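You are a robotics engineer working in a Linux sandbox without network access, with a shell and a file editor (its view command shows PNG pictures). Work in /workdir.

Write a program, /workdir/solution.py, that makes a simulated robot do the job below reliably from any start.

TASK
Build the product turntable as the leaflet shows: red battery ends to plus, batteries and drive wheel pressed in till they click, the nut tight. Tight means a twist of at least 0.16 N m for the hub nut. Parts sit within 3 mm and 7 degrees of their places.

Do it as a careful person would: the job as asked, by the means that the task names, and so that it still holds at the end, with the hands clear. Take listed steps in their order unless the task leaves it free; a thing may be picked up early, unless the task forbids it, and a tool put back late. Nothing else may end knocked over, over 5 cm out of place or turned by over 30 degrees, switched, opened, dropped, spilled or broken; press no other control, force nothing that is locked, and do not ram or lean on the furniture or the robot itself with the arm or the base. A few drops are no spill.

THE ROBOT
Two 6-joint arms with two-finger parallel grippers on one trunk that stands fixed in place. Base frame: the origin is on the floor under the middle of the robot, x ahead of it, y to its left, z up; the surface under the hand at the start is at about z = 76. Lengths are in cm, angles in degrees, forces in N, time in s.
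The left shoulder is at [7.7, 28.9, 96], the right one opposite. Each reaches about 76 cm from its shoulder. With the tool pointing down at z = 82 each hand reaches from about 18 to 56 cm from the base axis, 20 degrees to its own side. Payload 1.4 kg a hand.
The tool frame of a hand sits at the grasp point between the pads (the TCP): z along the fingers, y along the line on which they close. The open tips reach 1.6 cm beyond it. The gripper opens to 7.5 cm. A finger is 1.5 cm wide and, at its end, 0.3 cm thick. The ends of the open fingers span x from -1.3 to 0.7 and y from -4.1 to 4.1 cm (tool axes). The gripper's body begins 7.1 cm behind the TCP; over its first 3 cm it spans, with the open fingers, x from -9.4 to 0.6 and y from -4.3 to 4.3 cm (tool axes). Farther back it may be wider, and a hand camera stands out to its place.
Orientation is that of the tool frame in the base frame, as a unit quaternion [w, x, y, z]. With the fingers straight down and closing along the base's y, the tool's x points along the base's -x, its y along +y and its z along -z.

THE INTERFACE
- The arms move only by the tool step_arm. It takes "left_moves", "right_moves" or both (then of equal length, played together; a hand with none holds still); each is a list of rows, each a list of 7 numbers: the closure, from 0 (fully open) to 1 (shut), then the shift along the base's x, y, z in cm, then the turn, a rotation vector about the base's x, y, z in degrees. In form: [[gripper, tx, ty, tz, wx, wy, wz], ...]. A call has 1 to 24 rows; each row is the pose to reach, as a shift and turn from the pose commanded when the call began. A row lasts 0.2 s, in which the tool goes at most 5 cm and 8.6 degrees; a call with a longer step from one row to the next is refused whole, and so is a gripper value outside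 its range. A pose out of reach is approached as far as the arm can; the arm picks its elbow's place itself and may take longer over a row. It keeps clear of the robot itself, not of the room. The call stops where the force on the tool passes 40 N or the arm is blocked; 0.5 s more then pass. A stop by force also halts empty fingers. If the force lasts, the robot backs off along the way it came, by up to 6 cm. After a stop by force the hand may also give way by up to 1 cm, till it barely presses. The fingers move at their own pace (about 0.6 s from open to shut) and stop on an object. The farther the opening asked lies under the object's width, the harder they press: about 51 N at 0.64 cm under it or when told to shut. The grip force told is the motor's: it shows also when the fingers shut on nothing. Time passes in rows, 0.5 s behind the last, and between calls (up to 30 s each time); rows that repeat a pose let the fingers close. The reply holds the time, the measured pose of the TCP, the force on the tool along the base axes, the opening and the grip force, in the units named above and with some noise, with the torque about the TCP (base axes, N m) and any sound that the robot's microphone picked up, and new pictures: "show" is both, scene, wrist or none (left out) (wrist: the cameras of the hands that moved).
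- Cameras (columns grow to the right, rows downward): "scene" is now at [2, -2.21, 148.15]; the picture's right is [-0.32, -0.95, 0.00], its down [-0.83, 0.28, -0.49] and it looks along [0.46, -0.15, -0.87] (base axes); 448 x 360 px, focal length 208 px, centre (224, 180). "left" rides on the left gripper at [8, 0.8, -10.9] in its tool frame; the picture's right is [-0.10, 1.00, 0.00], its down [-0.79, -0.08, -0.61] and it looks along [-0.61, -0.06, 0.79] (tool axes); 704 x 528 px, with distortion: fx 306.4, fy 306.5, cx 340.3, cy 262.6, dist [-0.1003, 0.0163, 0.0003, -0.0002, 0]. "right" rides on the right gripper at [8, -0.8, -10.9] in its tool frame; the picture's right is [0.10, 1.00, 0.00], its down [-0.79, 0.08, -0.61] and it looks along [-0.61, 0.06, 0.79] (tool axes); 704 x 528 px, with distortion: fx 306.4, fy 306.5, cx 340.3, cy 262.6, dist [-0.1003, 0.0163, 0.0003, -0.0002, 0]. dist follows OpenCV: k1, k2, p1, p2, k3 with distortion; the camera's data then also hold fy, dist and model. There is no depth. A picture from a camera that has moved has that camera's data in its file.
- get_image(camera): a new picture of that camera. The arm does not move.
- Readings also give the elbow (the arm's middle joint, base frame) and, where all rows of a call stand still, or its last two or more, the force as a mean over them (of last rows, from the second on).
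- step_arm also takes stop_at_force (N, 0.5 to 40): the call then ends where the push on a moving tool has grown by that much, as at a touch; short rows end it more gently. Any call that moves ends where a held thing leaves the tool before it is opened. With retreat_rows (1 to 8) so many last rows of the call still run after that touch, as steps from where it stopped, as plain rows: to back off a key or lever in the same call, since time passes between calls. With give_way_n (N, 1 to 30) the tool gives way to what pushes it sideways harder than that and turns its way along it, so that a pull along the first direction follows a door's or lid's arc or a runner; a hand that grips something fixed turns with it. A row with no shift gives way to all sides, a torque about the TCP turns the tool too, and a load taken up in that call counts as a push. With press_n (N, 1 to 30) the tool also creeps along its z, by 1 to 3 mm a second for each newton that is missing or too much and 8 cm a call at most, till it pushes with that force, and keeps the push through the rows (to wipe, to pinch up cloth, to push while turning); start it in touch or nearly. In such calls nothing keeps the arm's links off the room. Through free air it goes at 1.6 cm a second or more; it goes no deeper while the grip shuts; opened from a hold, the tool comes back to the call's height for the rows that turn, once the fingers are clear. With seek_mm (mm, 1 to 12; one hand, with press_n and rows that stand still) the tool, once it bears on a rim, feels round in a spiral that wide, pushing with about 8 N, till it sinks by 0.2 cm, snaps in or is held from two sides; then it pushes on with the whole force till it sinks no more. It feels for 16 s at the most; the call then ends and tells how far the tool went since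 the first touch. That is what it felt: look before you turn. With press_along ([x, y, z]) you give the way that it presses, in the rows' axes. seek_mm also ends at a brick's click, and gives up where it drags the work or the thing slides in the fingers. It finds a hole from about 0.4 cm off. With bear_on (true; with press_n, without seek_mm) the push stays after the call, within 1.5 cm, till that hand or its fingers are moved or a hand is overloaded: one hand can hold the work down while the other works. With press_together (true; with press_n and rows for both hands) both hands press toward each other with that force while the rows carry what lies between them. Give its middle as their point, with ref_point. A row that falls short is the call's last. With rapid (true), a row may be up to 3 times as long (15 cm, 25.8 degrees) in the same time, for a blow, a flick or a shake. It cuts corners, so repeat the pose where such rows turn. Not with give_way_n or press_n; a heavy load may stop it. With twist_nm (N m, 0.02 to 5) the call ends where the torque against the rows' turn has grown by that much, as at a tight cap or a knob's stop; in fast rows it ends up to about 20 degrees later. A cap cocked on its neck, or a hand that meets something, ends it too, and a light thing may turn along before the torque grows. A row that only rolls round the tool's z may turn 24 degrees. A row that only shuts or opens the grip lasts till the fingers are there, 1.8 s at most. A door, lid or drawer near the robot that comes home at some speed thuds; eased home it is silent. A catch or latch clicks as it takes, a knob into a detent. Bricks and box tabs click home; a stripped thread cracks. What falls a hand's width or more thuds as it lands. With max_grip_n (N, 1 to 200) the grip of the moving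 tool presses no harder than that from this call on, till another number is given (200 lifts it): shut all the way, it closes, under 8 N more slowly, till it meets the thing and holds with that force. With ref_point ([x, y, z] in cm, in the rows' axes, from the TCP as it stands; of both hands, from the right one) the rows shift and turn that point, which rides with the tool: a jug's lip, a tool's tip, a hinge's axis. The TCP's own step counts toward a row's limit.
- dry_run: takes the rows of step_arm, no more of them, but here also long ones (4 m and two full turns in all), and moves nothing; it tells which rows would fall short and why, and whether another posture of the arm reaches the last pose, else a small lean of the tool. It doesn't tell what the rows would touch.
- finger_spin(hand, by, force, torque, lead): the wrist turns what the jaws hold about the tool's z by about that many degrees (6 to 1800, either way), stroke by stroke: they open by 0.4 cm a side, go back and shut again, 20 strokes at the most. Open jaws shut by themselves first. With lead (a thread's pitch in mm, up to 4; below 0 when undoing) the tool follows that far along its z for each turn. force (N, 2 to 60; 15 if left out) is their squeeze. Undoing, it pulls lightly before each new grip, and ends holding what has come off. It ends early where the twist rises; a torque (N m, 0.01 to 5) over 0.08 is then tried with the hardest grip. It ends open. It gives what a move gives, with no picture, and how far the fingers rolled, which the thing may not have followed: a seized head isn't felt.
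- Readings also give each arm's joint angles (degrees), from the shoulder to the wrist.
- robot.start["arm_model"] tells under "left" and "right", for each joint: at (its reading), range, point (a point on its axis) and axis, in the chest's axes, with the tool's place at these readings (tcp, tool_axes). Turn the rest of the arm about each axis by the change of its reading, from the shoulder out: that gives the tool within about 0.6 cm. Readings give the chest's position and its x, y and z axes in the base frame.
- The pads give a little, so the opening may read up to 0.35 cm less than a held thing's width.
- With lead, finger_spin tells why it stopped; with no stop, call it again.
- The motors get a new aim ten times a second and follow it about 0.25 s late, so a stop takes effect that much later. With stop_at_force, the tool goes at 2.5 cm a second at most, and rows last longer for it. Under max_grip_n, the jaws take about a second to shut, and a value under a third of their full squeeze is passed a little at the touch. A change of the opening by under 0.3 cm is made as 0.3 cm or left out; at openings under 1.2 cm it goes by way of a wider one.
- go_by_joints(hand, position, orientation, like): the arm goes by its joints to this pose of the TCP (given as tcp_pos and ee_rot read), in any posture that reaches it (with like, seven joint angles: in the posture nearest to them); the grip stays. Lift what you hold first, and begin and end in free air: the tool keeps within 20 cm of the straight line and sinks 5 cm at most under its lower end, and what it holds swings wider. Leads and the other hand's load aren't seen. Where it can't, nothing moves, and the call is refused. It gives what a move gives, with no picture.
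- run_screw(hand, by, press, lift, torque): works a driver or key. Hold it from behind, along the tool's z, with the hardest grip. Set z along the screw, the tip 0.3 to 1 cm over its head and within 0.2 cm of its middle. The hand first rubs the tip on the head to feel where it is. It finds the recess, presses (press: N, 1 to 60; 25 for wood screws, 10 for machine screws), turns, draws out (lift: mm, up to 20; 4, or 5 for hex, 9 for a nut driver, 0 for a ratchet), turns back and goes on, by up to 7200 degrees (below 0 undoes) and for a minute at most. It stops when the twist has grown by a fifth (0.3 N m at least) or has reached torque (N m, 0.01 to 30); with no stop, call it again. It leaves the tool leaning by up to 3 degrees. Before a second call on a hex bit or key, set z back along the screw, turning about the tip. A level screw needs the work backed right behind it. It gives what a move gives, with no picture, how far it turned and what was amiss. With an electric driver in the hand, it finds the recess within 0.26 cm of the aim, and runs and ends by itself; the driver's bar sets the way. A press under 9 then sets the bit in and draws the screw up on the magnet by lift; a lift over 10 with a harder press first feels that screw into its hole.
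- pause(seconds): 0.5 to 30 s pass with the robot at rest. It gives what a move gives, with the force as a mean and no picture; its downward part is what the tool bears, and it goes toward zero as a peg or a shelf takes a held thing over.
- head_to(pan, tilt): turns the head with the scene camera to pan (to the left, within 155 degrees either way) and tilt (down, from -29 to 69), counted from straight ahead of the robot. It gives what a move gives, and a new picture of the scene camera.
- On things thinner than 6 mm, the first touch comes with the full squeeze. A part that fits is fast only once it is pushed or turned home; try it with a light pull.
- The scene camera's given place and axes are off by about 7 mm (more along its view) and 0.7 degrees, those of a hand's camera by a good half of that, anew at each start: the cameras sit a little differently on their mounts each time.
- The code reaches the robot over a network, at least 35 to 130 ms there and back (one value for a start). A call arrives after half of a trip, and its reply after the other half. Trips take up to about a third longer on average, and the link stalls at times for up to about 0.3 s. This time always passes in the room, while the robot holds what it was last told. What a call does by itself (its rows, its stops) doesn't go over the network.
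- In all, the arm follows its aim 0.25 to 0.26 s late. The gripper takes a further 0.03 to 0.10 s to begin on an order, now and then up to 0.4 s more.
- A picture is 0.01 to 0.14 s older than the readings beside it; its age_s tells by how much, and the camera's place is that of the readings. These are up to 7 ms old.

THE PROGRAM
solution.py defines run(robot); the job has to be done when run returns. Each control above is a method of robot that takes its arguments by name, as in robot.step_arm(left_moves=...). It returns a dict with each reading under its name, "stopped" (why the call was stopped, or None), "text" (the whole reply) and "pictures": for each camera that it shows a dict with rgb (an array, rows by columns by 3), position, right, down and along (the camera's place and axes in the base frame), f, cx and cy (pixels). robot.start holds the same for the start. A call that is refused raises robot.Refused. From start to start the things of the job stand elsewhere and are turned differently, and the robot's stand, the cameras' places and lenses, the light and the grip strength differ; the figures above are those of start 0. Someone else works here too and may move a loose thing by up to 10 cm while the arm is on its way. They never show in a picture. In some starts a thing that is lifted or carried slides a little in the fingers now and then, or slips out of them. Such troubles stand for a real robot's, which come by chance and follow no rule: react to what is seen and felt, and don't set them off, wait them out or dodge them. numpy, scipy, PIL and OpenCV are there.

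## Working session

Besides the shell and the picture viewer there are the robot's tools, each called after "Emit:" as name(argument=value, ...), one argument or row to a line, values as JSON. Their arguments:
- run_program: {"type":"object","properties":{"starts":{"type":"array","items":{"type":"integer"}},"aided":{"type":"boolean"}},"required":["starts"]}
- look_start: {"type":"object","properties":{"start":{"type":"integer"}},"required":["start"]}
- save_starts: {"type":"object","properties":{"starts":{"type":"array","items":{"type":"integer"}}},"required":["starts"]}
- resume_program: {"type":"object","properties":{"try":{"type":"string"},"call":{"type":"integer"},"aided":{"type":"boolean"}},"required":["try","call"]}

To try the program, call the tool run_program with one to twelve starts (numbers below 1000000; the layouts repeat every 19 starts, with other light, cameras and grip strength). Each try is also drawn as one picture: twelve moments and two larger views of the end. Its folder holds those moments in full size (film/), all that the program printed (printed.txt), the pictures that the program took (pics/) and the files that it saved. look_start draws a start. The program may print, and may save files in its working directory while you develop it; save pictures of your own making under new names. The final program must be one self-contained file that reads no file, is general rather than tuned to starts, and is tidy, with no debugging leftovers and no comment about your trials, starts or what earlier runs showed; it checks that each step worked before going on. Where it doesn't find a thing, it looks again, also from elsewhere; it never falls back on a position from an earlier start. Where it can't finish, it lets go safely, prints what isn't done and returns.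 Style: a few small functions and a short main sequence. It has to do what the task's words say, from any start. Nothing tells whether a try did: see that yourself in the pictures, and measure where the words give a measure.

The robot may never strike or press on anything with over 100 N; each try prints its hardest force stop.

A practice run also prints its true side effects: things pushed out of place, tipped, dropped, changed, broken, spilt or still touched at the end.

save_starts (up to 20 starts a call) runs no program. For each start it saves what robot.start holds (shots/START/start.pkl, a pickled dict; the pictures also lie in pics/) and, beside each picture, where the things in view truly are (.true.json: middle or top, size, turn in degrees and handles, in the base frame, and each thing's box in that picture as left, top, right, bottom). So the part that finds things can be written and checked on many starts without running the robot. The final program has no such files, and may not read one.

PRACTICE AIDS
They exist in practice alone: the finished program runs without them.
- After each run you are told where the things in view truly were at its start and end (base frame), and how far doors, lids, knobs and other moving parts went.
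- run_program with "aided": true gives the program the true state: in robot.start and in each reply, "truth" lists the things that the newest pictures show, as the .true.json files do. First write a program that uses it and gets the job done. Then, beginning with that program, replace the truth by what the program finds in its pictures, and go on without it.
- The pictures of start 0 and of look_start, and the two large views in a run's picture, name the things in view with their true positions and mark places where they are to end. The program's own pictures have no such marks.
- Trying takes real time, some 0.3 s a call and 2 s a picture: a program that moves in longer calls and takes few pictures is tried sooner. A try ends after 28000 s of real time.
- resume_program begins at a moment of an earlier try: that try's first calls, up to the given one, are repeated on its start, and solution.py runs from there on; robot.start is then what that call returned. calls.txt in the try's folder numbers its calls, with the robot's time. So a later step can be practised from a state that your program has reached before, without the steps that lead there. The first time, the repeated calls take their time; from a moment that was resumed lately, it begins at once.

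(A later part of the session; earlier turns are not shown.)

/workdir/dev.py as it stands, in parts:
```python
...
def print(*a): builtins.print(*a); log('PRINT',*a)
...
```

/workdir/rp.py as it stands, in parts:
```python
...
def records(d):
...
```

```bash
cd /workdir && cat v/o1.txt v/o2.txt; cat src/e_find.py src/g_calibrate.py
```

```text
4 052_start175 batt 18r,27r | batt 21r,21r | moto 15r,13r | driv 2,2 | roll 14r,12r | roll 3,3 | roll 16r,16r | plat 1,1 | hub  2,1 | plin 17r,17r 280s
6 048_start158 batt 10,10 | batt 10r,10r | moto 2,2 | driv 0,0 | roll 9r,9r | roll 2,3 | roll 4,7 | plat 0,0 | hub  0,0 | plin 3,2 208s
9 048_start161 batt 10r,10r | batt 19r,23r | moto 1,1 | driv 0,0 | roll 2,2 | roll 2,2 | roll 2,2 | plat 0,0 | hub  0,0 | plin 2,2 137s
11 048_start163 batt 7,9r | batt 9r,9r | moto 21r,20r | driv 0,0 | roll 2,2 | roll 2,2 | roll 8,4 | plat 0,0 | hub  1,1 | plin 2,2 209s
13 052_start165 batt 9,9 | batt 10,10 | moto 14r,14r | driv 0,0 | roll 3,3 | roll 2,2 | roll 2,2 | plat 0,0 | hub  0,0 | plin 10r,10r 200s
15 052_start167 batt 3,3 | batt 3,4 | moto 1,1 | driv 0,0 | roll 2,2 | roll 2,2 | roll 14r,14r | plat 0,0 | hub  0,0 | plin 0,0 29s


# ---------------------------------------------------------------- finding things

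Sighting = namedtuple("Sighting", "T quality view")
BOARDS = [(np.array([56, 29]), [1, 0.3, -1]), (np.array([22, 7]), [1, -1.15, 0])]  # sizes and tints


def from_above(view, centre, reach, z, step):
    """The picture laid out on the level z around a centre: points, log colours, and which of them show."""
    steps = np.arange(-reach, reach, step)
    points = np.stack([*np.meshgrid(centre[0] + steps, centre[1] + steps), np.full((len(steps),) * 2, z)], -1)
    local = apply(inv(view.T), points)
    uv = view.pixels(local)
    steep = np.minimum(local[..., 2], view.T[2, 3] - z) > 0.5 * norm(local, axis=2)
    return points, np.log(view.sample(uv) + 15), view.shows(uv) & steep


def spots(view, colour, radius, z, centre, reach, count):
    """The places on the level z where a patch of this colour and radius stands out most."""
    step = np.clip(radius / 4, 0.2, 0.6)
    points, colours, shown = from_above(view, centre, reach, z, step)
    size, shown = radius / step, shown.astype(np.float32)
    tint = (colours @ colour).astype(np.float32) * shown
    near, far = (cv2.GaussianBlur(tint, (0, 0), s * size) / (cv2.GaussianBlur(shown, (0, 0), s * size) + 1e-4) for s in (0.6, 1.3))
    strength = (near - far) * shown
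    peaks = (strength == cv2.dilate(strength, np.ones((int(2 * size) + 3,) * 2))) & (strength > 0.04)
    order = np.argsort(-strength[peaks])[:count]
    return points[peaks][order], strength[peaks][order]


def ranked(view, model, guesses, reach):
    """The guesses, each slid over the picture by up to reach cm to where it suits best; the most promising first."""
    scored = []
    for T in guesses:
        pixels = reach * view.f[0] / norm(T[:3, 3] - view.T[:3, 3])
        shift, score = best_shift(view, T, model(apply(inv(T), view.T[:3, 3])), 2 * round(pixels / 2 + 0.5))
        scored.append((score, slid(view, T, shift)))
    return [T for score, T in sorted(scored, key=lambda entry: -entry[0]) if score > 0.2]


def best_of(fits):
    return max(fits, key=lambda fit: fit[1], default=(None, 0.0))


def fit_part(views, shape, T, slack, trust=0, **options):
    """Fit a shape by its edges and judge it by its colours as well, which count for no less than trust."""
    T, quality = fit_pose(views, shape.edges, T, slack, **options)
    return T, quality * max(trust, *(shape.likeness(view, T) for view in views))


def merit(shape, sighting):
    """Of two postures that fit about as well, the one that explains more edges is the better, or else the upright one."""
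    return sighting.quality * len(shape.edges(apply(inv(sighting.T), sighting.view.T[:3, 3]))) ** 0.4 * (1 + 0.01 * sighting.T[2, 2])


def sightings(view, kind, centre, reach, level, tries=3):
    """What looks like this kind of part near a centre, lying about on that level."""
    shape, mark, found = kind.shape, kind.mark, []
    places, strengths = spots(view, mark.colour, mark.radius, level + mark.height, centre, reach, mark.candidates)
    for place in [*places[strengths > mark.least], np.r_[centre[:2], level + mark.height]]:
        ray = unit(place - view.T[:3, 3])
        marks = [place + ray * (level + shape.resting_height(axis) + mark.offset * axis[2] - place[2]) / ray[2] for axis in kind.postures]
        guesses = ranked(view, shape.edges, [along(p - mark.offset * axis, axis) for p, axis in zip(marks, kind.postures)], mark.slide)
        fits = [Sighting(*fit_part([view], shape, T, [0.3, 0.3, 0.3, 6, 6, 6], reaches=(4, 3, 2)), view)
                for T in guesses[:tries] if shape.likeness(view, T, 8) > 0.3]
        found += sorted(fits, key=lambda fit: merit(shape, fit))[-1:]
    return [sighting for sighting in found if sighting.quality > 0.25]


def firmness(sighting):
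    """A sighting fixes a place well across its ray and poorly along it."""
    ray = unit((sighting.T - sighting.view.T)[:3, 3])
    return np.eye(3) - 0.7 * np.outer(ray, ray)


def off_ray(sighting, point):
    return norm(firmness(sighting) @ (sighting.T[:3, 3] - point))


def agreed(sighting, others, shape):
    """How well the other sightings bear this one out, and its pose moved to where their rays meet."""
    point = sighting.T[:3, 3]
    for _ in range(2):
        near = sorted((s for s in others if s is sighting or off_ray(s, point) < 0.9 + shape.radius / 4), key=lambda s: -s.quality)
        weights = [firmness(s) @ firmness(s) * s.quality ** 2 for s in near]
        point = np.linalg.solve(sum(weights), sum(W @ s.T[:3, 3] for W, s in zip(weights, near)))
    return sum(s.quality for s in near[:3]) + sighting.quality, pose(point, sighting.T[:3, :3])


def refit(view, shape, T, slide, slack, trust=0):
    """The pose of a shape that lies within about slide cm of T in the picture, and the quality of that fit."""
    guesses = [T] + ranked(view, shape.edges, [T], slide)
    return best_of(fit_part([view], shape, guess, slack, trust, prior=guess, reaches=(4, 3, 2, 2)) for guess in guesses)


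def fused(seen, views, shape):
    """The pose that the views bear out best of those in which a part was seen, either end first, and its quality.
    Each view is turned by what it takes for its ray to meet the others."""
    slack, views = [0.3, 0.3, 0.3, 8, 8, 8], [copy(view) for view in views]
    readings = [[Sighting(*refit(view, shape, lead.T @ turned(X * flip), 1.2, slack), view) for view in views] for lead in seen for flip in (0, 180)]
    log('readings', [(round(float(angle(r[0].T[:3, 2], Z))), round(sum(merit(shape, s) for s in r), 1)) for r in readings])
    seen = sorted(max(readings, key=lambda reading: sum(merit(shape, s) for s in reading)), key=lambda s: -s.quality)
    seen = [s for s in seen if s.quality >= 0.6 * seen[0].quality]
    point = agreed(seen[0], seen, shape)[1][:3, 3]
    for sighting in seen:
        eye = sighting.view.T[:3, 3]
        sighting.view.T = pose(eye, swing(sighting.T[:3, 3] - eye, point - eye) @ sighting.view.T[:3, :3])
    return best_of(fit_part([s.view for s in seen], shape, pose(point, T[:3, :3]), slack, reaches=(4, 3, 2, 2)) for T, _, _ in seen)


def base_spots(view, product, centre, reach):
    """The two places at which a disc of the product's size and colour stands out best from what lies all around it."""
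    colour, height = (WHITE, 4.9) if product.covered() else (DARK, 1.5)
    places, _, shown = from_above(view, centre, reach, LEVEL + height, 1)
    places, found = places[shown], []
    inside, outside = (view.project(places[:, None] + np.vstack([ring(r, 0, 2) for r in radii])) for radii in ((3, 5.5, 7.4), (10.2,)))
    inside, outside = (np.where(view.shows(uv), np.log(view.sample(uv) + 15) @ colour, np.nan) for uv in (inside, outside))
    whole = (np.isnan(inside).mean(1) < 0.5) & (np.isnan(outside).mean(1) < 0.55)
    places, inside, outside = places[whole], inside[whole], outside[whole]
    score = np.nanmean(inside, 1) - np.nanmean(outside, 1) + np.nanpercentile(inside, 35, 1) - np.nanpercentile(outside, 70, 1)
    while len(found) < 2 and score.max(initial=0) > 0.3:
        found.append(places[score.argmax()] - Z * height)
        score[norm(places - found[-1], axis=1) < 11] = 0
    return found


def find_base(view, product, guesses, reach):
    """The base's pose in a hand camera's picture, and the quality of that fit."""
    guesses = [moved(T, (T - view.T)[:3, 3] * farther) for T in guesses for farther in (0, 0.05, -0.05)]
    fit = None, 0.0
    for T in ranked(view, product.edges, guesses, reach)[:4]:
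        if fit[1] < 0.7:
            T, quality = fit_pose([view], product.edges, T, [2, 2, 2, 6, 6, 6], (6, 6, 4, 3, 2, 2))
            shown = in_picture(view, T, product.edges(apply(inv(T), view.T[:3, 3])))[2].mean()
            fit = best_of([fit, (T, quality * min(1, shown / 0.45))])
    return fit


def search_base(view, product, centre, reach):
    places = base_spots(view, product, centre, reach)
    return find_base(view, product, [pose(place, rot(Z * turn)) for place in places for turn in range(0, 360, 8)], 1.8)


def find_rectangle(points, tint, size):
    """The pose of the rectangle of this size along whose edges a picture from above has most tint inside against outside."""
    tint, scored = tint.filled(np.ma.median(tint)).astype(np.float32), []
    tint = tint.clip(*np.percentile(tint, (25, 99)))
    for R in (rot(Z * turn) for turn in np.arange(0, 180, 1.5)):
        depth = (size / 2 - abs((points - points.mean((0, 1))) @ R)[..., :2]).min(-1)
        inside, outside = (abs(depth - middle) < 0.7 for middle in (0.7, -0.7))
        score = cv2.filter2D(tint, -1, inside / inside.sum() - outside / outside.sum(), borderType=cv2.BORDER_REPLICATE)
        scored.append((pose(points.reshape(-1, 3)[score.argmax()], R), score.max()))
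    return best_of(scored)[0]


def find_boards(views, centre):
    """Points of the work board with their distance from its edge, and points of the ribbed parts board that lies on it."""
    layers = [from_above(view, centre, 38, LEVEL, 0.4) for view in views]
    colours = np.ma.median(np.ma.array([c for _, c, _ in layers], mask=[np.dstack([~shown] * 3) for _, _, shown in layers]), 0)
    points, boards = layers[0][0], []
    for size, tint in BOARDS:
        depth = (size / 2 - abs(apply(inv(find_rectangle(points, (colours * tint).sum(2), size)), points))[..., :2]).min(-1)
        colours[depth < 0], inside = np.ma.masked, depth[::3, ::3] > 0
        boards.append((points[::3, ::3][inside], depth[::3, ::3][inside]))
    return boards[0], boards[1][0] + Z * 0.6


# ---------------------------------------------------------------- calibration

ERROR_SPREAD = np.array([1, 1, 1, 3, 1.5, 3, 0.15, 0.15, 0.15])
SIGHTING_SPREAD = np.array([0.08, 0.08, 0.08, 0.25, 0.25, 0.25])


def calibrate_camera(arm, views):
    """Find where the camera truly sits from the open fingers in its pictures."""
    outline = finger_edges(OPEN)
    for view in views:
        view.T, view.hidden[:] = arm.mount, 0
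    distances = [pose(unit(arm.mount[:3, 3]) * nearer) for nearer in np.linspace(-1.8, 1.8, 9)]
    guesses = [pose(T[:3, 3]) for view in views[:3] for T in ranked(view, lambda eye: outline, distances, 1.3)[:2]]
    T, quality = best_of(fit_pose(views, lambda eye: outline, T, [0.5] * 3 + [0.02] * 3, (8, 6, 4, 3, 2)) for T in guesses)
    if quality < 0.55:
        raise Trouble(f"the {arm.side} camera doesn't make out its fingers")
    arm.mount = inv(T) @ arm.mount


def calibrate_joints(arms):
    """Find the joints' offsets with which all that the arms have seen shows one level base. Returns that base's pose."""
    arms = [arm for arm in arms if arm.seen]
    q, T = arms[0].seen[0]
    first = arms[0].true(q) @ T
    first = pose([*first[:2, 3], LEVEL], rot(Z * np.degrees(np.arctan2(first[1, 0], first[0, 0]))))

    def base(x):
        return nudged(first, [*x[:3], 0, 0, x[3]])

    def misfit(x):
        errors = x[4:].reshape(-1, 9)
        misses = [gap(base(x), arm.true(q, e) @ T) for arm, e in zip(arms, errors) for q, T in arm.seen]
        return np.r_[(misses / SIGHTING_SPREAD).ravel(), (errors / ERROR_SPREAD).ravel(), x[2] / 0.15]

    x = least_squares(misfit, np.r_[np.zeros(4), *(arm.errors for arm in arms)], loss="soft_l1", f_scale=2, max_nfev=30).x
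    for arm, errors in zip(arms, x[4:].reshape(-1, 9)):
        arm.errors = errors
    return base(x)


def calibrate(arm, views, product, centre):
    """Calibrate an arm, its camera's place and its colours from views of the base."""
    calibrate_camera(arm, views)
    arm.seen, colours = [], {}
    for view in views + views:
        arm.place_view(view)
        if view not in colours:
            T, quality = (search_base(view, product, centre, 18) if product.pose is None
                          else find_base(view, product, [product.pose], 2 if arm.seen else 5))
            if quality > 0.6:
                arm.seen.append((view.q, inv(arm.true(view.q)) @ T))
                uv = view.project(apply(T, np.vstack([ring(r, 1.5, 0.3) for r in np.arange(1, 7.6, 0.5)])))
                colours[view] = view.sample(uv[view.shows(uv)]).mean(0)
                product.pose = calibrate_joints([arm.other, arm])
    misses = [norm(gap(product.pose, arm.true(q) @ T)[:3]) for q, T in arm.seen]
    log('calibrated', arm.side, arm.errors, np.array(misses))
    if len(misses) < 2 or np.median(misses) > 0.5:
        raise Trouble(f"the {arm.side} camera doesn't see the base well enough")
    gains = 60 / np.median(list(colours.values()), axis=0)
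    arm.gains = arm.gains * gains
    for view in views:
        view.smooth *= gains.astype(np.float32)
```

```bash
cd /workdir && cat > t77.py <<'E'
from dv import *
import glob
for d in sorted(glob.glob('runs/052_*')+glob.glob('runs/048_*')+glob.glob('runs/046_*')+glob.glob('runs/039_*')):
    seen={}; tcp=[]; out=[]
    for i,(k,a,o) in enumerate(records(d)):
        if 'left_tcp_pos' in o: tcp.append((i,np.array(o['left_tcp_pos']),np.array(o['right_tcp_pos'])))
        for t in o.get('truth') or []:
            if not t.get('centre'): continue
            c=np.array(t['centre']); L=seen.setdefault(t['name'],[])
            if not any(np.linalg.norm(c-p)<1.5 for p in L):
                near=min((min(np.linalg.norm(l-c),np.linalg.norm(r-c)) for _,l,r in tcp),default=99)
                if len(L)>={'battery':2,'roller':3}.get(t['name'],1) and near>6: out.append((i,t['name'],c.tolist(),[p.tolist() for p in L[:3]],round(near)))
                L.append(c)
    if out: print(d[5:],out[:3])
E
python3 t77.py | cut -c1-420; cat v/o1.txt v/o2.txt | cut -c1-200
```

```text
046_start125 [(30, 'battery', [46.1, 22.4, 77.5], [[42.2, 27.4, 77.5], [49.1, 23.0, 77.5]], 7)]
048_start156 [(129, 'battery', [47.3, -13.3, 77.5], [[57.3, 22.1, 77.5], [67.8, 10.8, 77.3], [57.3, 22.0, 81.0]], 6), (130, 'battery', [48.8, -13.5, 77.5], [[57.3, 22.1, 77.5], [67.8, 10.8, 77.3], [57.3, 22.0, 81.0]], 7)]
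4 052_start175 batt 18r,27r | batt 21r,21r | moto 15r,13r | driv 2,2 | roll 14r,12r | roll 3,3 | roll 16r,16r | plat 1,1 | hub  2,1 | plin 17r,17r 280s
6 048_start158 batt 10,10 | batt 10r,10r | moto 2,2 | driv 0,0 | roll 9r,9r | roll 2,3 | roll 4,7 | plat 0,0 | hub  0,0 | plin 3,2 208s
9 048_start161 batt 10r,10r | batt 19r,23r | moto 1,1 | driv 0,0 | roll 2,2 | roll 2,2 | roll 2,2 | plat 0,0 | hub  0,0 | plin 2,2 137s
11 048_start163 batt 7,9r | batt 9r,9r | moto 21r,20r | driv 0,0 | roll 2,2 | roll 2,2 | roll 8,4 | plat 0,0 | hub  1,1 | plin 2,2 209s
13 052_start165 batt 9,9 | batt 10,10 | moto 14r,14r | driv 0,0 | roll 3,3 | roll 2,2 | roll 2,2 | plat 0,0 | hub  0,0 | plin 10r,10r 200s
15 052_start167 batt 3,3 | batt 3,4 | moto 1,1 | driv 0,0 | roll 2,2 | roll 2,2 | roll 14r,14r | plat 0,0 | hub  0,0 | plin 0,0 29s
```

```bash
cd /workdir; cat v/o1.txt v/o2.txt | cut -c1-200
```

```text
4 052_start175 batt 18r,27r | batt 21r,21r | moto 15r,13r | driv 2,2 | roll 14r,12r | roll 3,3 | roll 16r,16r | plat 1,1 | hub  2,1 | plin 17r,17r 280s
6 048_start158 batt 10,10 | batt 10r,10r | moto 2,2 | driv 0,0 | roll 9r,9r | roll 2,3 | roll 4,7 | plat 0,0 | hub  0,0 | plin 3,2 208s
8 048_start160 batt 11r,11r | batt 12,10 | moto 9r,9r | driv 4,7 | roll 4,4 | roll 2,2 | roll 3,3 | plat 0,0 | hub  3,4 | plin 0,0 211s
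10 052_start200 batt 6,7 | batt 30r,24 | moto 15r,14r | driv 2,2 | roll 16r,20r | roll 17r,17r | roll 7,5 | plat 3,3 | hub  1,1 | plin 14r,14r 206s
12 052_start164 batt 4,5 | batt 4,4 | moto 1,1 | driv 0,0 | roll 3,3 | roll 2,2 | roll 14r,15r | plat 0,0 | hub  0,0 | plin 0,0 52s
14 052_start166 batt 3,3 | batt 10,9 | moto 1,1 | driv 1,1 | roll 2,2 | roll 2,2 | roll 2,2 | plat 0,0 | hub  1,1 | plin 5,5 98s
9 048_start161 batt 10r,10r | batt 19r,23r | moto 1,1 | driv 0,0 | roll 2,2 | roll 2,2 | roll 2,2 | plat 0,0 | hub  0,0 | plin 2,2 137s
11 048_start163 batt 7,9r | batt 9r,9r | moto 21r,20r | driv 0,0 | roll 2,2 | roll 2,2 | roll 8,4 | plat 0,0 | hub  1,1 | plin 2,2 209s
13 052_start165 batt 9,9 | batt 10,10 | moto 14r,14r | driv 0,0 | roll 3,3 | roll 2,2 | roll 2,2 | plat 0,0 | hub  0,0 | plin 10r,10r 200s
15 052_start167 batt 3,3 | batt 3,4 | moto 1,1 | driv 0,0 | roll 2,2 | roll 2,2 | roll 14r,14r | plat 0,0 | hub  0,0 | plin 0,0 29s
16 052_start168 batt 5,5 | batt 9r,9r | moto 1,1 | driv 0,0 | roll 2,2 | roll 2,2 | roll 13r,15r | plat 0,0 | hub  0,0 | plin 0,0 169s
17 046_start131 batt 9,9 | batt 6,6 | moto 9,10 | driv 9r,8r | roll 5,5 | roll 3,3 | roll 13r,13r | plat 0,0 | hub  0,0 | plin 11r,10r 119s
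18 052_start170 batt 7,6 | batt 3,3 | moto 1,1 | driv 1,0 | roll 14r,2 | roll 14r,14r | roll 5,5 | plat 0,0 | hub  1,1 | plin 0,0 57s
```

Emit:
run_program(
  starts=[188,207,219,194,171,173,176,177,178,179,180,182],
  aided=true,
)

```text
start 188: the program ran to its end; ended at 1790 s after 847 calls; force stops 0; side effects: none; picture: runs/053_start188/film.png
truly, at the start (base frame, cm): turntable base middle [50.5, -6.8, 80.7], turned -90.0 degrees; roller middle [39.7, 15.7, 77.8], turned -14.0 degrees; roller middle [56.2, 10.5, 78.6], turned 158.0 degrees; roller middle [47.0, 15.5, 77.8], turned -43.0 degrees; motor middle [44.0, 16.3, 78.4], turned -90.0 degrees; platter middle [45.7, -27.2, 78.2], turned 179.0 degrees; plinth middle [66.0, -12.4, 78.9], turned -47.0 degrees; battery middle [36.9, 6.5, 77.2], turned -173.0 degrees; battery middle [57.7, 19.8, 77.3], turned -73.0 degrees; drive wheel middle [48.2, 17.5, 77.3], turned 2.0 degrees; hub nut middle [38.3, 0.1, 77.5], turned 112.0 degrees; birch work board middle [52.5, -9.0, 76.4], turned -90.0 degrees; ribbed parts board middle [51.5, 8.2, 77.2], turned -90.0 degrees
truly, at the end (base frame, cm): turntable base middle [50.5, -6.8, 80.7], turned -90.0 degrees; motor middle [50.5, -12.8, 79.2], turned -26.0 degrees; platter middle [50.5, -6.8, 81.7], turned -10.0 degrees; plinth middle [66.0, -12.4, 78.9], turned -47.0 degrees; hub nut middle [41.2, 15.4, 78.2], turned -133.0 degrees
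truly, parts that move: right mouse button slides from 0 (shut) to 1 (open) mm: -0 at the start, -0 to -0 on the way, -0 at the end; left mouse button slides from 0 (shut) to 1 (open) mm: -0 at the start, -0 to -0 on the way, -0 at the end; mouse wheel turns from 0 (shut) to 360 (open) degrees: -0 at the start, -0 to -0 on the way, -0 at the end; camera swivel arm turns from -90 (shut) to 90 (open) degrees: -0 at the start, -0 to -0 on the way, -0 at the end; camera head turns from -45 (shut) to 45 (open) degrees: -0 at the start, -0 to -0 on the way, -0 at the end; ear plug case lid turns from 0 (shut) to 170 (open) degrees: 26 at the start, 26 to 26 on the way, 26 at the end
Trying again: the battery isn't where it was.
Trying again: the hub nut has shifted in the fingers.
Trying again: the hub nut isn't between the fingers.
Trying again: the hub nut isn't held as it should be.
Trying again: the hub nut isn't where it was.
Trying again: the hub nut isn't held as it should be.
Trying again: the hub nut wasn't found.
Trying again: the hub nut wasn't found.
Trying again: the hub nut wasn't found.
Trying again: no arm can take the hub nut to its place.
Trying again: no arm can take the hub nut to its place.
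Trying again: no arm can take the hub nut to its place.
Trying again: no arm can take the hub nut to its place.
Trying again: no arm can take the hub nut to its place.
Trying again: no arm can take the hub nut to its place.
Trying again: no arm can take the hub nut to its place.
Stopped: the hub nut could not be fitted. Not done: hub nut, plinth.

start 207: the program ran to its end; ended at 1184 s after 761 calls; force stops 0; side effects: none; picture: runs/053_start207/film.png
truly, at the start (base frame, cm): turntable base middle [50.5, -6.8, 80.7], turned -90.0 degrees; roller middle [39.7, 15.7, 77.8], turned -14.0 degrees; roller middle [56.2, 10.5, 78.6], turned 158.0 degrees; roller middle [47.0, 15.5, 77.8], turned -44.0 degrees; motor middle [44.0, 16.3, 78.4], turned -90.0 degrees; platter middle [45.7, -27.2, 78.2], turned 179.0 degrees; plinth middle [66.0, -12.4, 78.9], turned -47.0 degrees; battery middle [36.9, 6.5, 77.2], turned -173.0 degrees; battery middle [57.7, 19.8, 77.3], turned -73.0 degrees; drive wheel middle [48.2, 17.5, 77.3], turned 2.0 degrees; hub nut middle [38.3, 0.1, 77.5], turned 112.0 degrees; birch work board middle [52.5, -9.0, 76.4], turned -90.0 degrees; ribbed parts board middle [51.5, 8.2, 77.2], turned -90.0 degrees
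truly, at the end (base frame, cm): turntable base middle [50.5, -6.8, 80.7], turned -90.0 degrees; roller middle [55.8, -9.6, 80.2], turned -27.0 degrees; roller middle [45.3, -9.7, 80.2], turned 29.0 degrees; roller middle [50.4, -0.9, 80.2], turned -90.0 degrees; motor middle [50.5, -12.8, 79.2], turned -93.0 degrees; platter middle [50.5, -6.8, 81.7], turned -146.0 degrees; plinth middle [50.6, -6.7, 83.8], turned 121.0 degrees; battery middle [53.2, -5.6, 78.8], turned -88.0 degrees; battery middle [47.8, -5.6, 78.7], turned -90.0 degrees; drive wheel middle [50.5, -12.8, 80.5], turned 116.0 degrees
truly, parts that move: right mouse button slides from 0 (shut) to 1 (open) mm: -0 at the start, -0 to -0 on the way, -0 at the end; mouse wheel turns from 0 (shut) to 360 (open) degrees: -0 at the start, -0 to -0 on the way, -0 at the end; ear plug case lid turns from 0 (shut) to 170 (open) degrees: 26 at the start, 26 to 26 on the way, 26 at the end
The hub nut twists back with 0.31 N m more than it did running free, after 6.2 turns.
The turntable is built.

start 219: the program ran to its end; ended at 1653 s after 951 calls; force stops 0; side effects: none; picture: runs/053_start219/film.png
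truly, at the start (base frame, cm): turntable base middle [51.8, 2.8, 80.7], turned -86.0 degrees; roller middle [68.7, 18.1, 76.9], turned 80.0 degrees; roller middle [51.3, 13.2, 77.7], turned -17.0 degrees; roller middle [55.6, 24.4, 77.8], turned -50.0 degrees; motor middle [46.3, 31.5, 77.2], turned 2.0 degrees; platter middle [46.5, -23.6, 78.2], turned -43.0 degrees; plinth middle [66.7, -9.6, 78.9], turned -8.0 degrees; battery middle [38.5, 2.2, 77.3], turned 19.0 degrees; battery middle [66.6, 4.0, 77.5], turned 31.0 degrees; drive wheel middle [50.8, 25.9, 77.3], turned -86.0 degrees; hub nut middle [37.9, 9.3, 76.9], turned 70.0 degrees; mobile phone middle [65.3, -60.5, 108.4], turned -112.0 degrees; table tripod middle [70.1, -52.8, 94.2], turned -90.0 degrees
truly, at the end (base frame, cm): turntable base middle [51.7, 3.1, 80.7], turned -87.0 degrees; motor middle [52.0, -2.8, 79.2], turned -117.0 degrees; platter middle [51.7, 3.1, 81.7], turned 98.0 degrees; plinth middle [51.8, 3.1, 83.8], turned 9.0 degrees; hub nut middle [51.7, 3.1, 84.1], turned -111.0 degrees; ribbed parts board middle [51.9, 17.8, 77.2], turned -86.0 degrees; mobile phone middle [65.3, -60.5, 108.4], turned -112.0 degrees
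truly, parts that move: right mouse button slides from 0 (shut) to 1 (open) mm: -0 at the start, -0 to -0 on the way, -0 at the end; mouse wheel turns from 0 (shut) to 360 (open) degrees: -0 at the start, -0 to -0 on the way, -0 at the end; camera head turns from -45 (shut) to 45 (open) degrees: -0 at the start, -0 to -0 on the way, -0 at the end; left mouse button slides from 0 (shut) to 1 (open) mm: -0 at the start, -0 to -0 on the way, -0 at the end; ear plug case lid turns from 0 (shut) to 170 (open) degrees: 26 at the start, 26 to 26 on the way, 26 at the end; slash key slides from 0 (shut) to 1 (open) mm: -0 at the start, -0 to -0 on the way, -0 at the end
Trying again: the battery isn't held as it should be.
Trying again: the battery is held askew.
The hub nut twists back with 0.39 N m more than it did running free, after 6.1 turns.
The turntable is built.

start 194: the program ran to its end; ended at 1528 s after 838 calls; force stops 0; side effects: none; picture: runs/053_start194/film.png
truly, at the start (base frame, cm): turntable base middle [50.6, 1.5, 80.7], turned -91.0 degrees; roller middle [39.2, 23.1, 77.8], turned 163.0 degrees; roller middle [45.4, 16.6, 78.4], turned -94.0 degrees; roller middle [52.7, 10.8, 77.7], turned 144.0 degrees; motor middle [34.9, 1.8, 77.2], turned -92.0 degrees; platter middle [50.4, -24.4, 78.2], turned -173.0 degrees; plinth middle [68.4, -1.9, 78.7], turned -75.0 degrees; battery middle [67.8, 10.8, 77.3], turned 167.0 degrees; battery middle [57.3, 22.1, 77.5], turned -160.0 degrees; drive wheel middle [47.9, 24.3, 77.3], turned -177.0 degrees; hub nut middle [62.6, 27.1, 77.5], turned -121.0 degrees; ribbed parts board middle [51.7, 16.5, 77.2], turned -91.0 degrees; birch work board middle [52.5, -0.7, 76.4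], turned -91.0 degrees
truly, at the end (base frame, cm): turntable base middle [50.6, 1.5, 80.7], turned -93.0 degrees; motor middle [50.3, -4.4, 79.2], turned -153.0 degrees; platter middle [50.6, 1.5, 81.7], turned -158.0 degrees; plinth middle [50.5, 1.6, 83.8], turned -101.0 degrees; ribbed parts board middle [51.7, 16.5, 77.2], turned -91.0 degrees; mobile phone middle [65.3, -60.4, 108.4], turned -112.0 degrees; table tripod middle [70.1, -52.7, 94.2], turned -90.0 degrees
truly, parts that move: right mouse button slides from 0 (shut) to 1 (open) mm: -0 at the start, -0 to -0 on the way, -0 at the end; mouse wheel turns from 0 (shut) to 360 (open) degrees: -0 at the start, -0 to -0 on the way, -0 at the end; camera head turns from -45 (shut) to 45 (open) degrees: -0 at the start, -0 to -0 on the way, -0 at the end; camera swivel arm turns from -90 (shut) to 90 (open) degrees: -0 at the start, -0 to -0 on the way, -0 at the end; left mouse button slides from 0 (shut) to 1 (open) mm: -0 at the start, -0 to -0 on the way, -0 at the end; delete key slides from 0 (shut) to 1 (open) mm: -0 at the start, -0 to -0 on the way, -0 at the end
The hub nut twists back with 0.54 N m more than it did running free, after 6.1 turns.
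Trying again: the left arm doesn't get to its aim.
The turntable is built.

start 171: the program ran to its end; ended at 1081 s after 681 calls; force stops 0; side effects: none; picture: runs/053_start171/film.png
truly, at the start (base frame, cm): turntable base middle [41.5, -11.7, 80.7], turned -91.0 degrees; roller middle [29.9, 8.8, 77.8], turned -118.0 degrees; roller middle [36.4, 0.4, 78.4], turned -101.0 degrees; roller middle [43.0, 1.8, 78.5], turned 127.0 degrees; motor middle [44.8, 13.9, 78.4], turned -25.0 degrees; platter middle [37.9, -41.4, 78.2], turned 21.0 degrees; plinth middle [54.5, -5.6, 78.9], turned 80.0 degrees; battery middle [55.4, -23.7, 77.5], turned 148.0 degrees; battery middle [55.0, -13.6, 77.5], turned 97.0 degrees; drive wheel middle [40.2, 10.5, 77.3], turned 69.0 degrees; hub nut middle [51.3, 13.8, 77.5], turned -80.0 degrees; birch work board middle [43.4, -14.0, 76.4], turned -91.0 degrees; ribbed parts board middle [42.6, 3.3, 77.2], turned -91.0 degrees; demonstration ear block middle [56.5, 38.4, 78.1], turned -90.0 degrees
truly, at the end (base frame, cm): turntable base middle [41.4, -11.5, 80.7], turned -101.0 degrees; motor middle [40.2, -17.4, 79.2], turned 64.0 degrees; platter middle [41.3, -11.5, 81.7], turned 21.0 degrees; plinth middle [41.3, -11.5, 83.8], turned -85.0 degrees; hub nut middle [41.4, -11.5, 84.1], turned -134.0 degrees; demonstration ear block middle [56.5, 38.4, 78.1], turned -90.0 degrees; table tripod middle [60.1, -67.8, 94.2], turned -90.0 degrees; birch work board middle [43.4, -14.0, 76.4], turned -91.0 degrees; mobile phone middle [55.3, -75.5, 108.4], turned -112.0 degrees; pocket camera middle [60.0, -70.1, 109.4], turned -112.0 degrees
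truly, parts that move: right mouse button slides from 0 (shut) to 1 (open) mm: -0 at the start, -0 to -0 on the way, -0 at the end; mouse wheel turns from 0 (shut) to 360 (open) degrees: -0 at the start, -0 to -0 on the way, -0 at the end
The hub nut twists back with 0.33 N m more than it did running free, after 6.1 turns.
The turntable is built.

start 173: the program ran to its end; ended at 1189 s after 728 calls; force stops 0; side effects: none; picture: runs/053_start173/film.png
truly, at the start (base frame, cm): turntable base middle [40.5, -4.4, 80.7], turned -90.0 degrees; roller middle [46.6, 17.3, 77.8], turned 163.0 degrees; roller middle [39.1, 7.6, 78.6], turned -1.0 degrees; roller middle [37.6, 11.2, 78.4], turned -88.0 degrees; motor middle [28.4, -4.0, 78.4], turned 11.0 degrees; platter middle [38.0, -29.4, 78.2], turned 12.0 degrees; plinth middle [58.7, -17.7, 78.6], turned 13.0 degrees; battery middle [51.6, 12.0, 78.3], turned 162.0 degrees; battery middle [56.0, -0.6, 77.5], turned -51.0 degrees; drive wheel middle [41.2, 18.7, 77.3], turned -90.0 degrees; hub nut middle [27.1, 8.4, 77.1], turned -14.0 degrees; birch work board middle [42.5, -6.7, 76.4], turned -90.0 degrees; ribbed parts board middle [41.7, 10.6, 77.2], turned -90.0 degrees; demonstration ear block middle [56.5, 48.4, 78.1], turned -90.0 degrees
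truly, at the end (base frame, cm): turntable base middle [40.6, -4.3, 80.7], turned -98.0 degrees; motor middle [39.7, -10.2, 79.2], turned -121.0 degrees; platter middle [40.6, -4.3, 81.7], turned 149.0 degrees; plinth middle [40.5, -4.4, 83.8], turned 19.0 degrees; hub nut middle [40.6, -4.3, 84.1], turned 89.0 degrees; demonstration ear block middle [56.5, 48.4, 78.1], turned -90.0 degrees; table tripod middle [60.1, -57.8, 94.2], turned -90.0 degrees; mobile phone middle [55.3, -65.5, 108.4], turned -112.0 degrees; pocket camera middle [60.0, -60.1, 109.4], turned -112.0 degrees; camera swivel arm middle [60.6, -58.5, 114.3], turned to -0.0 degrees (shut -90.0, open 90.0); camera head middle [60.3, -59.6, 114.6], turned to -0.0 degrees (shut -45.0, open 45.0); ribbed parts board middle [41.7, 10.6, 77.2], turned -90.0 degrees
truly, parts that move: camera swivel arm turns from -90 (shut) to 90 (open) degrees: -0 at the start, -0 to -0 on the way, -0 at the end; right mouse button slides from 0 (shut) to 1 (open) mm: -0 at the start, -0 to -0 on the way, -0 at the end; camera head turns from -45 (shut) to 45 (open) degrees: -0 at the start, -0 to -0 on the way, -0 at the end; mouse wheel turns from 0 (shut) to 360 (open) degrees: -0 at the start, -0 to -0 on the way, -0 at the end; left mouse button slides from 0 (shut) to 1 (open) mm: -0 at the start, -0 to -0 on the way, -0 at the end
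The hub nut twists back with 0.29 N m more than it did running free, after 6.1 turns.
The turntable is built.

start 176: the program ran to its end; ended at 1160 s after 713 calls; force stops 0; side effects: none; picture: runs/053_start176/film.png
truly, at the start (base frame, cm): turntable base middle [36.2, -13.2, 80.7], turned -90.0 degrees; roller middle [21.5, 3.9, 76.9], turned 38.0 degrees; roller middle [40.5, -0.8, 78.5], turned 4.0 degrees; roller middle [36.9, 7.4, 77.7], turned 170.0 degrees; motor middle [23.9, -12.9, 78.4], turned 27.0 degrees; platter middle [36.6, -41.7, 78.2], turned 170.0 degrees; plinth middle [51.7, -25.6, 78.9], turned 46.0 degrees; battery middle [50.2, 5.0, 77.5], turned -54.0 degrees; battery middle [48.5, -11.6, 77.5], turned -75.0 degrees; drive wheel middle [36.7, 9.9, 77.3], turned -90.0 degrees; hub nut middle [50.9, 11.6, 77.5], turned 123.0 degrees; birch work board middle [38.2, -15.4, 76.4], turned -90.0 degrees; demonstration ear block middle [51.5, 38.4, 78.1], turned -90.0 degrees; ribbed parts board middle [37.2, 1.8, 77.2], turned -90.0 degrees; turntable leaflet middle [72.0, -13.8, 89.3], turned -82.0 degrees
truly, at the end (base frame, cm): turntable base middle [36.2, -13.0, 80.7], turned -98.0 degrees; motor middle [35.4, -18.9, 79.2], turned -148.0 degrees; platter middle [36.2, -13.0, 81.7], turned -170.0 degrees; plinth middle [36.2, -13.1, 83.8], turned -90.0 degrees; hub nut middle [36.2, -13.0, 84.1], turned -54.0 degrees; demonstration ear block middle [51.5, 38.4, 78.1], turned -90.0 degrees; birch work board middle [38.1, -15.4, 76.4], turned -90.0 degrees; table tripod middle [55.1, -67.8, 94.2], turned -90.0 degrees; camera cable middle [66.4, -63.1, 89.2]
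truly, parts that move: right mouse button slides from 0 (shut) to 1 (open) mm: -0 at the start, -0 to -0 on the way, -0 at the end; camera swivel arm turns from -90 (shut) to 90 (open) degrees: -0 at the start, -0 to -0 on the way, -0 at the end; mouse wheel turns from 0 (shut) to 360 (open) degrees: -0 at the start, -0 to -0 on the way, -0 at the end; left mouse button slides from 0 (shut) to 1 (open) mm: -0 at the start, -0 to -0 on the way, -0 at the end
The hub nut twists back with 0.34 N m more than it did running free, after 6.1 turns.
The turntable is built.

start 177: the program ran to its end; ended at 1304 s after 713 calls; force stops 0; side effects: none; picture: runs/053_start177/film.png
truly, at the start (base frame, cm): turntable base middle [45.4, -1.7, 80.7], turned -85.0 degrees; roller middle [60.3, 12.0, 77.8], turned -47.0 degrees; roller middle [45.7, 11.0, 78.5], turned 68.0 degrees; roller middle [49.3, 13.1, 78.6], turned -113.0 degrees; motor middle [59.1, 18.4, 78.4], turned -172.0 degrees; platter middle [43.4, -26.8, 78.2], turned 97.0 degrees; plinth middle [60.5, -13.7, 78.9], turned 132.0 degrees; battery middle [34.6, -7.3, 77.5], turned 88.0 degrees; battery middle [47.3, -12.9, 77.5], turned -3.0 degrees; drive wheel middle [43.9, 21.4, 77.3], turned -85.0 degrees; hub nut middle [58.2, 24.8, 77.5], turned -24.0 degrees; ribbed parts board middle [45.1, 13.3, 77.2], turned -85.0 degrees; birch work board middle [47.5, -3.8, 76.4], turned -85.0 degrees
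truly, at the end (base frame, cm): turntable base middle [51.7, 7.8, 80.9], turned -75.0 degrees; motor middle [53.3, 2.1, 79.2], turned 168.0 degrees; platter middle [51.8, 7.7, 81.9], turned -119.0 degrees; plinth middle [60.5, -14.1, 78.9], turned 132.0 degrees; hub nut middle [39.8, -14.7, 78.2], turned -49.0 degrees; ribbed parts board middle [46.5, 18.4, 77.2], turned -79.0 degrees; demonstration ear block middle [61.5, 48.4, 78.1], turned -90.0 degrees; mobile phone middle [60.3, -65.5, 108.4], turned -112.0 degrees; table tripod middle [65.1, -57.8, 94.2], turned -90.0 degrees; pocket camera middle [65.0, -60.1, 109.4], turned -112.0 degrees; camera swivel arm middle [65.6, -58.5, 114.3], turned to -0.0 degrees (shut -90.0, open 90.0); camera head middle [65.3, -59.6, 114.6], turned to -0.0 degrees (shut -45.0, open 45.0)
truly, parts that move: right mouse button slides from 0 (shut) to 1 (open) mm: -0 at the start, -0 to -0 on the way, -0 at the end; mouse wheel turns from 0 (shut) to 360 (open) degrees: -0 at the start, -0 to -0 on the way, -0 at the end; left mouse button slides from 0 (shut) to 1 (open) mm: -0 at the start, -0 to -0 on the way, -0 at the end; camera swivel arm turns from -90 (shut) to 90 (open) degrees: -0 at the start, -0 to -0 on the way, -0 at the end; camera head turns from -45 (shut) to 45 (open) degrees: -0 at the start, -0 to -0 on the way, -0 at the end
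Trying again: the left arm doesn't get to its aim.
Trying again: the left arm didn't finish a move: stopped in row 7 (left hand): the held thing left the tool; the commanded pose is now the measured one.
Trying again: the fingers don't get round the hub nut.
Trying again: the fingers don't get round the hub nut.
Trying again: the hub nut isn't held as it should be.
Trying again: the hub nut isn't held as it should be.
Trying again: the hub nut isn't held as it should be.
Trying again: the fingers don't get round the hub nut.
Trying again: the fingers don't get round the hub nut.
Trying again: the fingers don't get round the hub nut.
Trying again: the hub nut isn't held as it should be.
Trying again: the hub nut isn't where it was.
Trying again: the hub nut isn't where it was.
Stopped: the hub nut could not be fitted. Not done: hub nut, plinth.

start 178: the program ran to its end; ended at 1041 s after 676 calls; force stops 0; side effects: none; picture: runs/053_start178/film.png
truly, at the start (base frame, cm): turntable base middle [35.5, -11.8, 80.7], turned -90.0 degrees; roller middle [23.3, -1.0, 77.8], turned 17.0 degrees; roller middle [30.1, 11.6, 77.8], turned -156.0 degrees; roller middle [40.7, 4.3, 78.6], turned 40.0 degrees; motor middle [50.8, 11.6, 78.4], turned -14.0 degrees; platter middle [47.1, -36.0, 78.2], turned 169.0 degrees; plinth middle [47.5, -21.8, 78.9], turned -90.0 degrees; battery middle [50.8, -12.8, 77.5], turned -64.0 degrees; battery middle [44.5, 0.5, 78.3], turned 13.0 degrees; drive wheel middle [36.0, 11.3, 77.3], turned -90.0 degrees; hub nut middle [23.8, -9.7, 77.5], turned -16.0 degrees; ribbed parts board middle [36.5, 3.2, 77.2], turned -90.0 degrees; birch work board middle [37.5, -14.0, 76.4], turned -90.0 degrees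; demonstration ear block middle [51.5, 38.4, 78.1], turned -90.0 degrees; turntable leaflet middle [72.0, 2.3, 89.3], turned -104.0 degrees
truly, at the end (base frame, cm): turntable base middle [35.5, -11.7, 80.7], turned -107.0 degrees; roller middle [29.7, -12.9, 80.2], turned 11.0 degrees; roller middle [37.2, -6.0, 80.2], turned 73.0 degrees; roller middle [39.7, -16.0, 80.2], turned 136.0 degrees; motor middle [33.8, -17.4, 79.2], turned -92.0 degrees; platter middle [35.5, -11.8, 81.7], turned 166.0 degrees; plinth middle [35.4, -11.8, 83.8], turned -133.0 degrees; battery middle [38.4, -11.4, 78.8], turned -107.0 degrees; battery middle [33.3, -9.8, 78.8], turned -107.0 degrees; drive wheel middle [33.8, -17.4, 80.5], turned -17.0 degrees; hub nut middle [35.5, -11.7, 84.1], turned -62.0 degrees; demonstration ear block middle [51.5, 38.4, 78.1], turned -90.0 degrees; table tripod middle [55.1, -67.8, 94.2], turned -90.0 degrees; birch work board middle [37.5, -14.0, 76.4], turned -90.0 degrees; camera cable middle [66.4, -63.1, 89.2]
truly, parts that move: right mouse button slides from 0 (shut) to 1 (open) mm: -0 at the start, -0 to -0 on the way, -0 at the end; ear plug case lid turns from 0 (shut) to 170 (open) degrees: 26 at the start, 26 to 26 on the way, 26 at the end; mouse wheel turns from 0 (shut) to 360 (open) degrees: -0 at the start, -0 to -0 on the way, -0 at the end; left mouse button slides from 0 (shut) to 1 (open) mm: -0 at the start, -0 to -0 on the way, -0 at the end
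Trying again: the right arm didn't finish a move: stopped in row 1 (right hand): the held thing left the tool; the commanded pose is now the measured one.
Trying again: the right arm didn't finish a move: out of reach.
The hub nut twists back with 0.44 N m more than it did running free, after 6.1 turns.
The turntable is built.

start 179: the program ran to its end; ended at 1254 s after 752 calls; force stops 0; side effects: none; picture: runs/053_start179/film.png
truly, at the start (base frame, cm): turntable base middle [45.4, -7.4, 80.7], turned -90.0 degrees; roller middle [56.2, -12.8, 77.8], turned -75.0 degrees; roller middle [41.1, 15.5, 77.8], turned 1.0 degrees; roller middle [47.0, 10.2, 78.4], turned -83.0 degrees; motor middle [41.7, 17.8, 78.4], turned -94.0 degrees; platter middle [38.8, -30.9, 78.2], turned 22.0 degrees; plinth middle [31.1, -12.5, 78.6], turned 98.0 degrees; battery middle [62.4, -5.8, 77.4], turned -168.0 degrees; battery middle [53.2, 0.1, 77.5], turned 16.0 degrees; drive wheel middle [50.0, 16.4, 77.3], turned 172.0 degrees; hub nut middle [61.6, 8.1, 77.5], turned -37.0 degrees; birch work board middle [47.3, -9.7, 76.4], turned -90.0 degrees; ribbed parts board middle [46.5, 7.6, 77.2], turned -90.0 degrees
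truly, at the end (base frame, cm): turntable base middle [45.3, -7.4, 80.7], turned -92.0 degrees; motor middle [45.2, -13.4, 79.2], turned 131.0 degrees; platter middle [45.4, -7.4, 81.7], turned 64.0 degrees; plinth middle [45.3, -7.5, 83.8], turned -150.0 degrees; hub nut middle [45.3, -7.4, 84.1], turned -72.0 degrees; demonstration ear block middle [61.5, 43.4, 78.1], turned -90.0 degrees; table tripod middle [65.1, -62.8, 94.2], turned -90.0 degrees; mobile phone middle [60.3, -70.5, 108.4], turned -112.0 degrees
truly, parts that move: right mouse button slides from 0 (shut) to 1 (open) mm: -0 at the start, -0 to -0 on the way, -0 at the end; mouse wheel turns from 0 (shut) to 360 (open) degrees: -0 at the start, -0 to -0 on the way, -0 at the end; left mouse button slides from 0 (shut) to 1 (open) mm: -0 at the start, -0 to -0 on the way, -0 at the end; ear plug case lid turns from 0 (shut) to 170 (open) degrees: 26 at the start, 26 to 26 on the way, 26 at the end
Trying again: the motor isn't where it was.
The hub nut twists back with 0.36 N m more than it did running free, after 6.0 turns.
The turntable is built.

start 180: the program ran to its end; ended at 1113 s after 677 calls; force stops 0; side effects: none; picture: runs/053_start180/film.png
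truly, at the start (base frame, cm): turntable base middle [36.4, -0.7, 80.7], turned -174.0 degrees; roller middle [28.5, 21.1, 77.8], turned -59.0 degrees; roller middle [39.7, 17.1, 78.4], turned -130.0 degrees; roller middle [42.4, 12.6, 78.5], turned -117.0 degrees; motor middle [52.6, 24.8, 78.4], turned -92.0 degrees; platter middle [44.3, -25.0, 78.2], turned 15.0 degrees; plinth middle [57.9, -5.5, 78.9], turned -129.0 degrees; battery middle [56.1, 17.1, 77.5], turned -49.0 degrees; battery middle [34.2, 8.3, 77.5], turned 6.0 degrees; drive wheel middle [42.8, 22.6, 77.3], turned -175.0 degrees; hub nut middle [55.8, 7.3, 77.5], turned -120.0 degrees; ribbed parts board middle [41.7, 14.8, 77.2], turned -84.0 degrees; birch work board middle [44.4, -2.2, 76.4], turned -84.0 degrees; demonstration ear block middle [56.5, 53.4, 78.1], turned -90.0 degrees
truly, at the end (base frame, cm): turntable base middle [36.3, -0.5, 80.7], turned 179.0 degrees; motor middle [30.4, -0.4, 79.2], turned 113.0 degrees; platter middle [36.3, -0.5, 81.7], turned 60.0 degrees; plinth middle [36.4, -0.4, 83.8], turned 117.0 degrees; hub nut middle [36.3, -0.5, 84.1], turned -155.0 degrees; mobile phone middle [55.3, -60.4, 108.4], turned -112.0 degrees; table tripod middle [60.1, -52.7, 94.2], turned -90.0 degrees; pocket camera middle [60.0, -55.1, 109.4], turned -112.0 degrees; demonstration ear block middle [56.5, 53.4, 78.1], turned -90.0 degrees; camera swivel arm middle [60.6, -53.5, 114.3], turned to -0.0 degrees (shut -90.0, open 90.0); camera head middle [60.3, -54.5, 114.6], turned to -0.0 degrees (shut -45.0, open 45.0); ribbed parts board middle [41.7, 14.8, 77.2], turned -84.0 degrees
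truly, parts that move: camera swivel arm turns from -90 (shut) to 90 (open) degrees: -0 at the start, -0 to -0 on the way, -0 at the end; right mouse button slides from 0 (shut) to 1 (open) mm: -0 at the start, -0 to -0 on the way, -0 at the end; mouse wheel turns from 0 (shut) to 360 (open) degrees: -0 at the start, -0 to -0 on the way, -0 at the end; camera head turns from -45 (shut) to 45 (open) degrees: -0 at the start, -0 to -0 on the way, -0 at the end; left mouse button slides from 0 (shut) to 1 (open) mm: -0 at the start, -0 to -0 on the way, -0 at the end
The hub nut twists back with 0.42 N m more than it did running free, after 6.0 turns.
The turntable is built.

start 182: the program ran to its end; ended at 1289 s after 741 calls; force stops 0; side effects: none; picture: runs/053_start182/film.png
truly, at the start (base frame, cm): turntable base middle [35.3, 2.2, 80.7], turned -91.0 degrees; roller middle [23.1, 7.4, 77.8], turned -165.0 degrees; roller middle [31.0, 16.9, 78.6], turned -160.0 degrees; roller middle [30.5, 24.8, 77.8], turned -22.0 degrees; motor middle [20.0, 27.3, 77.2], turned -93.0 degrees; platter middle [41.4, -21.0, 78.2], turned 0.0 degrees; plinth middle [53.4, 7.0, 78.7], turned -50.0 degrees; battery middle [42.2, 27.4, 77.5], turned 134.0 degrees; battery middle [49.1, 23.0, 77.5], turned 173.0 degrees; drive wheel middle [36.2, 25.3, 77.3], turned -91.0 degrees; hub nut middle [53.1, 17.7, 76.9], turned 71.0 degrees; ribbed parts board middle [36.6, 17.2, 77.2], turned -91.0 degrees; birch work board middle [37.3, -0.1, 76.4], turned -91.0 degrees; demonstration ear block middle [51.5, 53.4, 78.1], turned -90.0 degrees; turntable leaflet middle [68.9, 8.1, 89.3], turned -93.0 degrees
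truly, at the end (base frame, cm): turntable base middle [35.4, 2.3, 80.7], turned -92.0 degrees; motor middle [35.2, -3.7, 79.2], turned 8.0 degrees; platter middle [35.4, 2.3, 81.7], turned -24.0 degrees; plinth middle [35.3, 2.3, 83.8], turned 86.0 degrees; table tripod middle [55.1, -52.8, 94.2], turned -90.0 degrees; mobile phone middle [50.3, -60.5, 108.4], turned -112.0 degrees; demonstration ear block middle [51.5, 53.4, 78.1], turned -90.0 degrees; pocket camera middle [55.0, -55.1, 109.4], turned -112.0 degrees; camera swivel arm middle [55.6, -53.5, 114.3], turned to -0.0 degrees (shut -90.0, open 90.0); camera head middle [55.3, -54.6, 114.6], turned to -0.0 degrees (shut -45.0, open 45.0); ribbed parts board middle [36.6, 17.2, 77.2], turned -91.0 degrees; camera cable middle [66.4, -48.1, 89.2]
truly, parts that move: camera swivel arm turns from -90 (shut) to 90 (open) degrees: -0 at the start, -0 to -0 on the way, -0 at the end; right mouse button slides from 0 (shut) to 1 (open) mm: -0 at the start, -0 to -0 on the way, -0 at the end; mouse wheel turns from 0 (shut) to 360 (open) degrees: -0 at the start, -0 to -0 on the way, -0 at the end; camera head turns from -45 (shut) to 45 (open) degrees: -0 at the start, -0 to -0 on the way, -0 at the end
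The hub nut twists back with 0.22 N m more than it did running free, after 6.1 turns.
The turntable is built.
```

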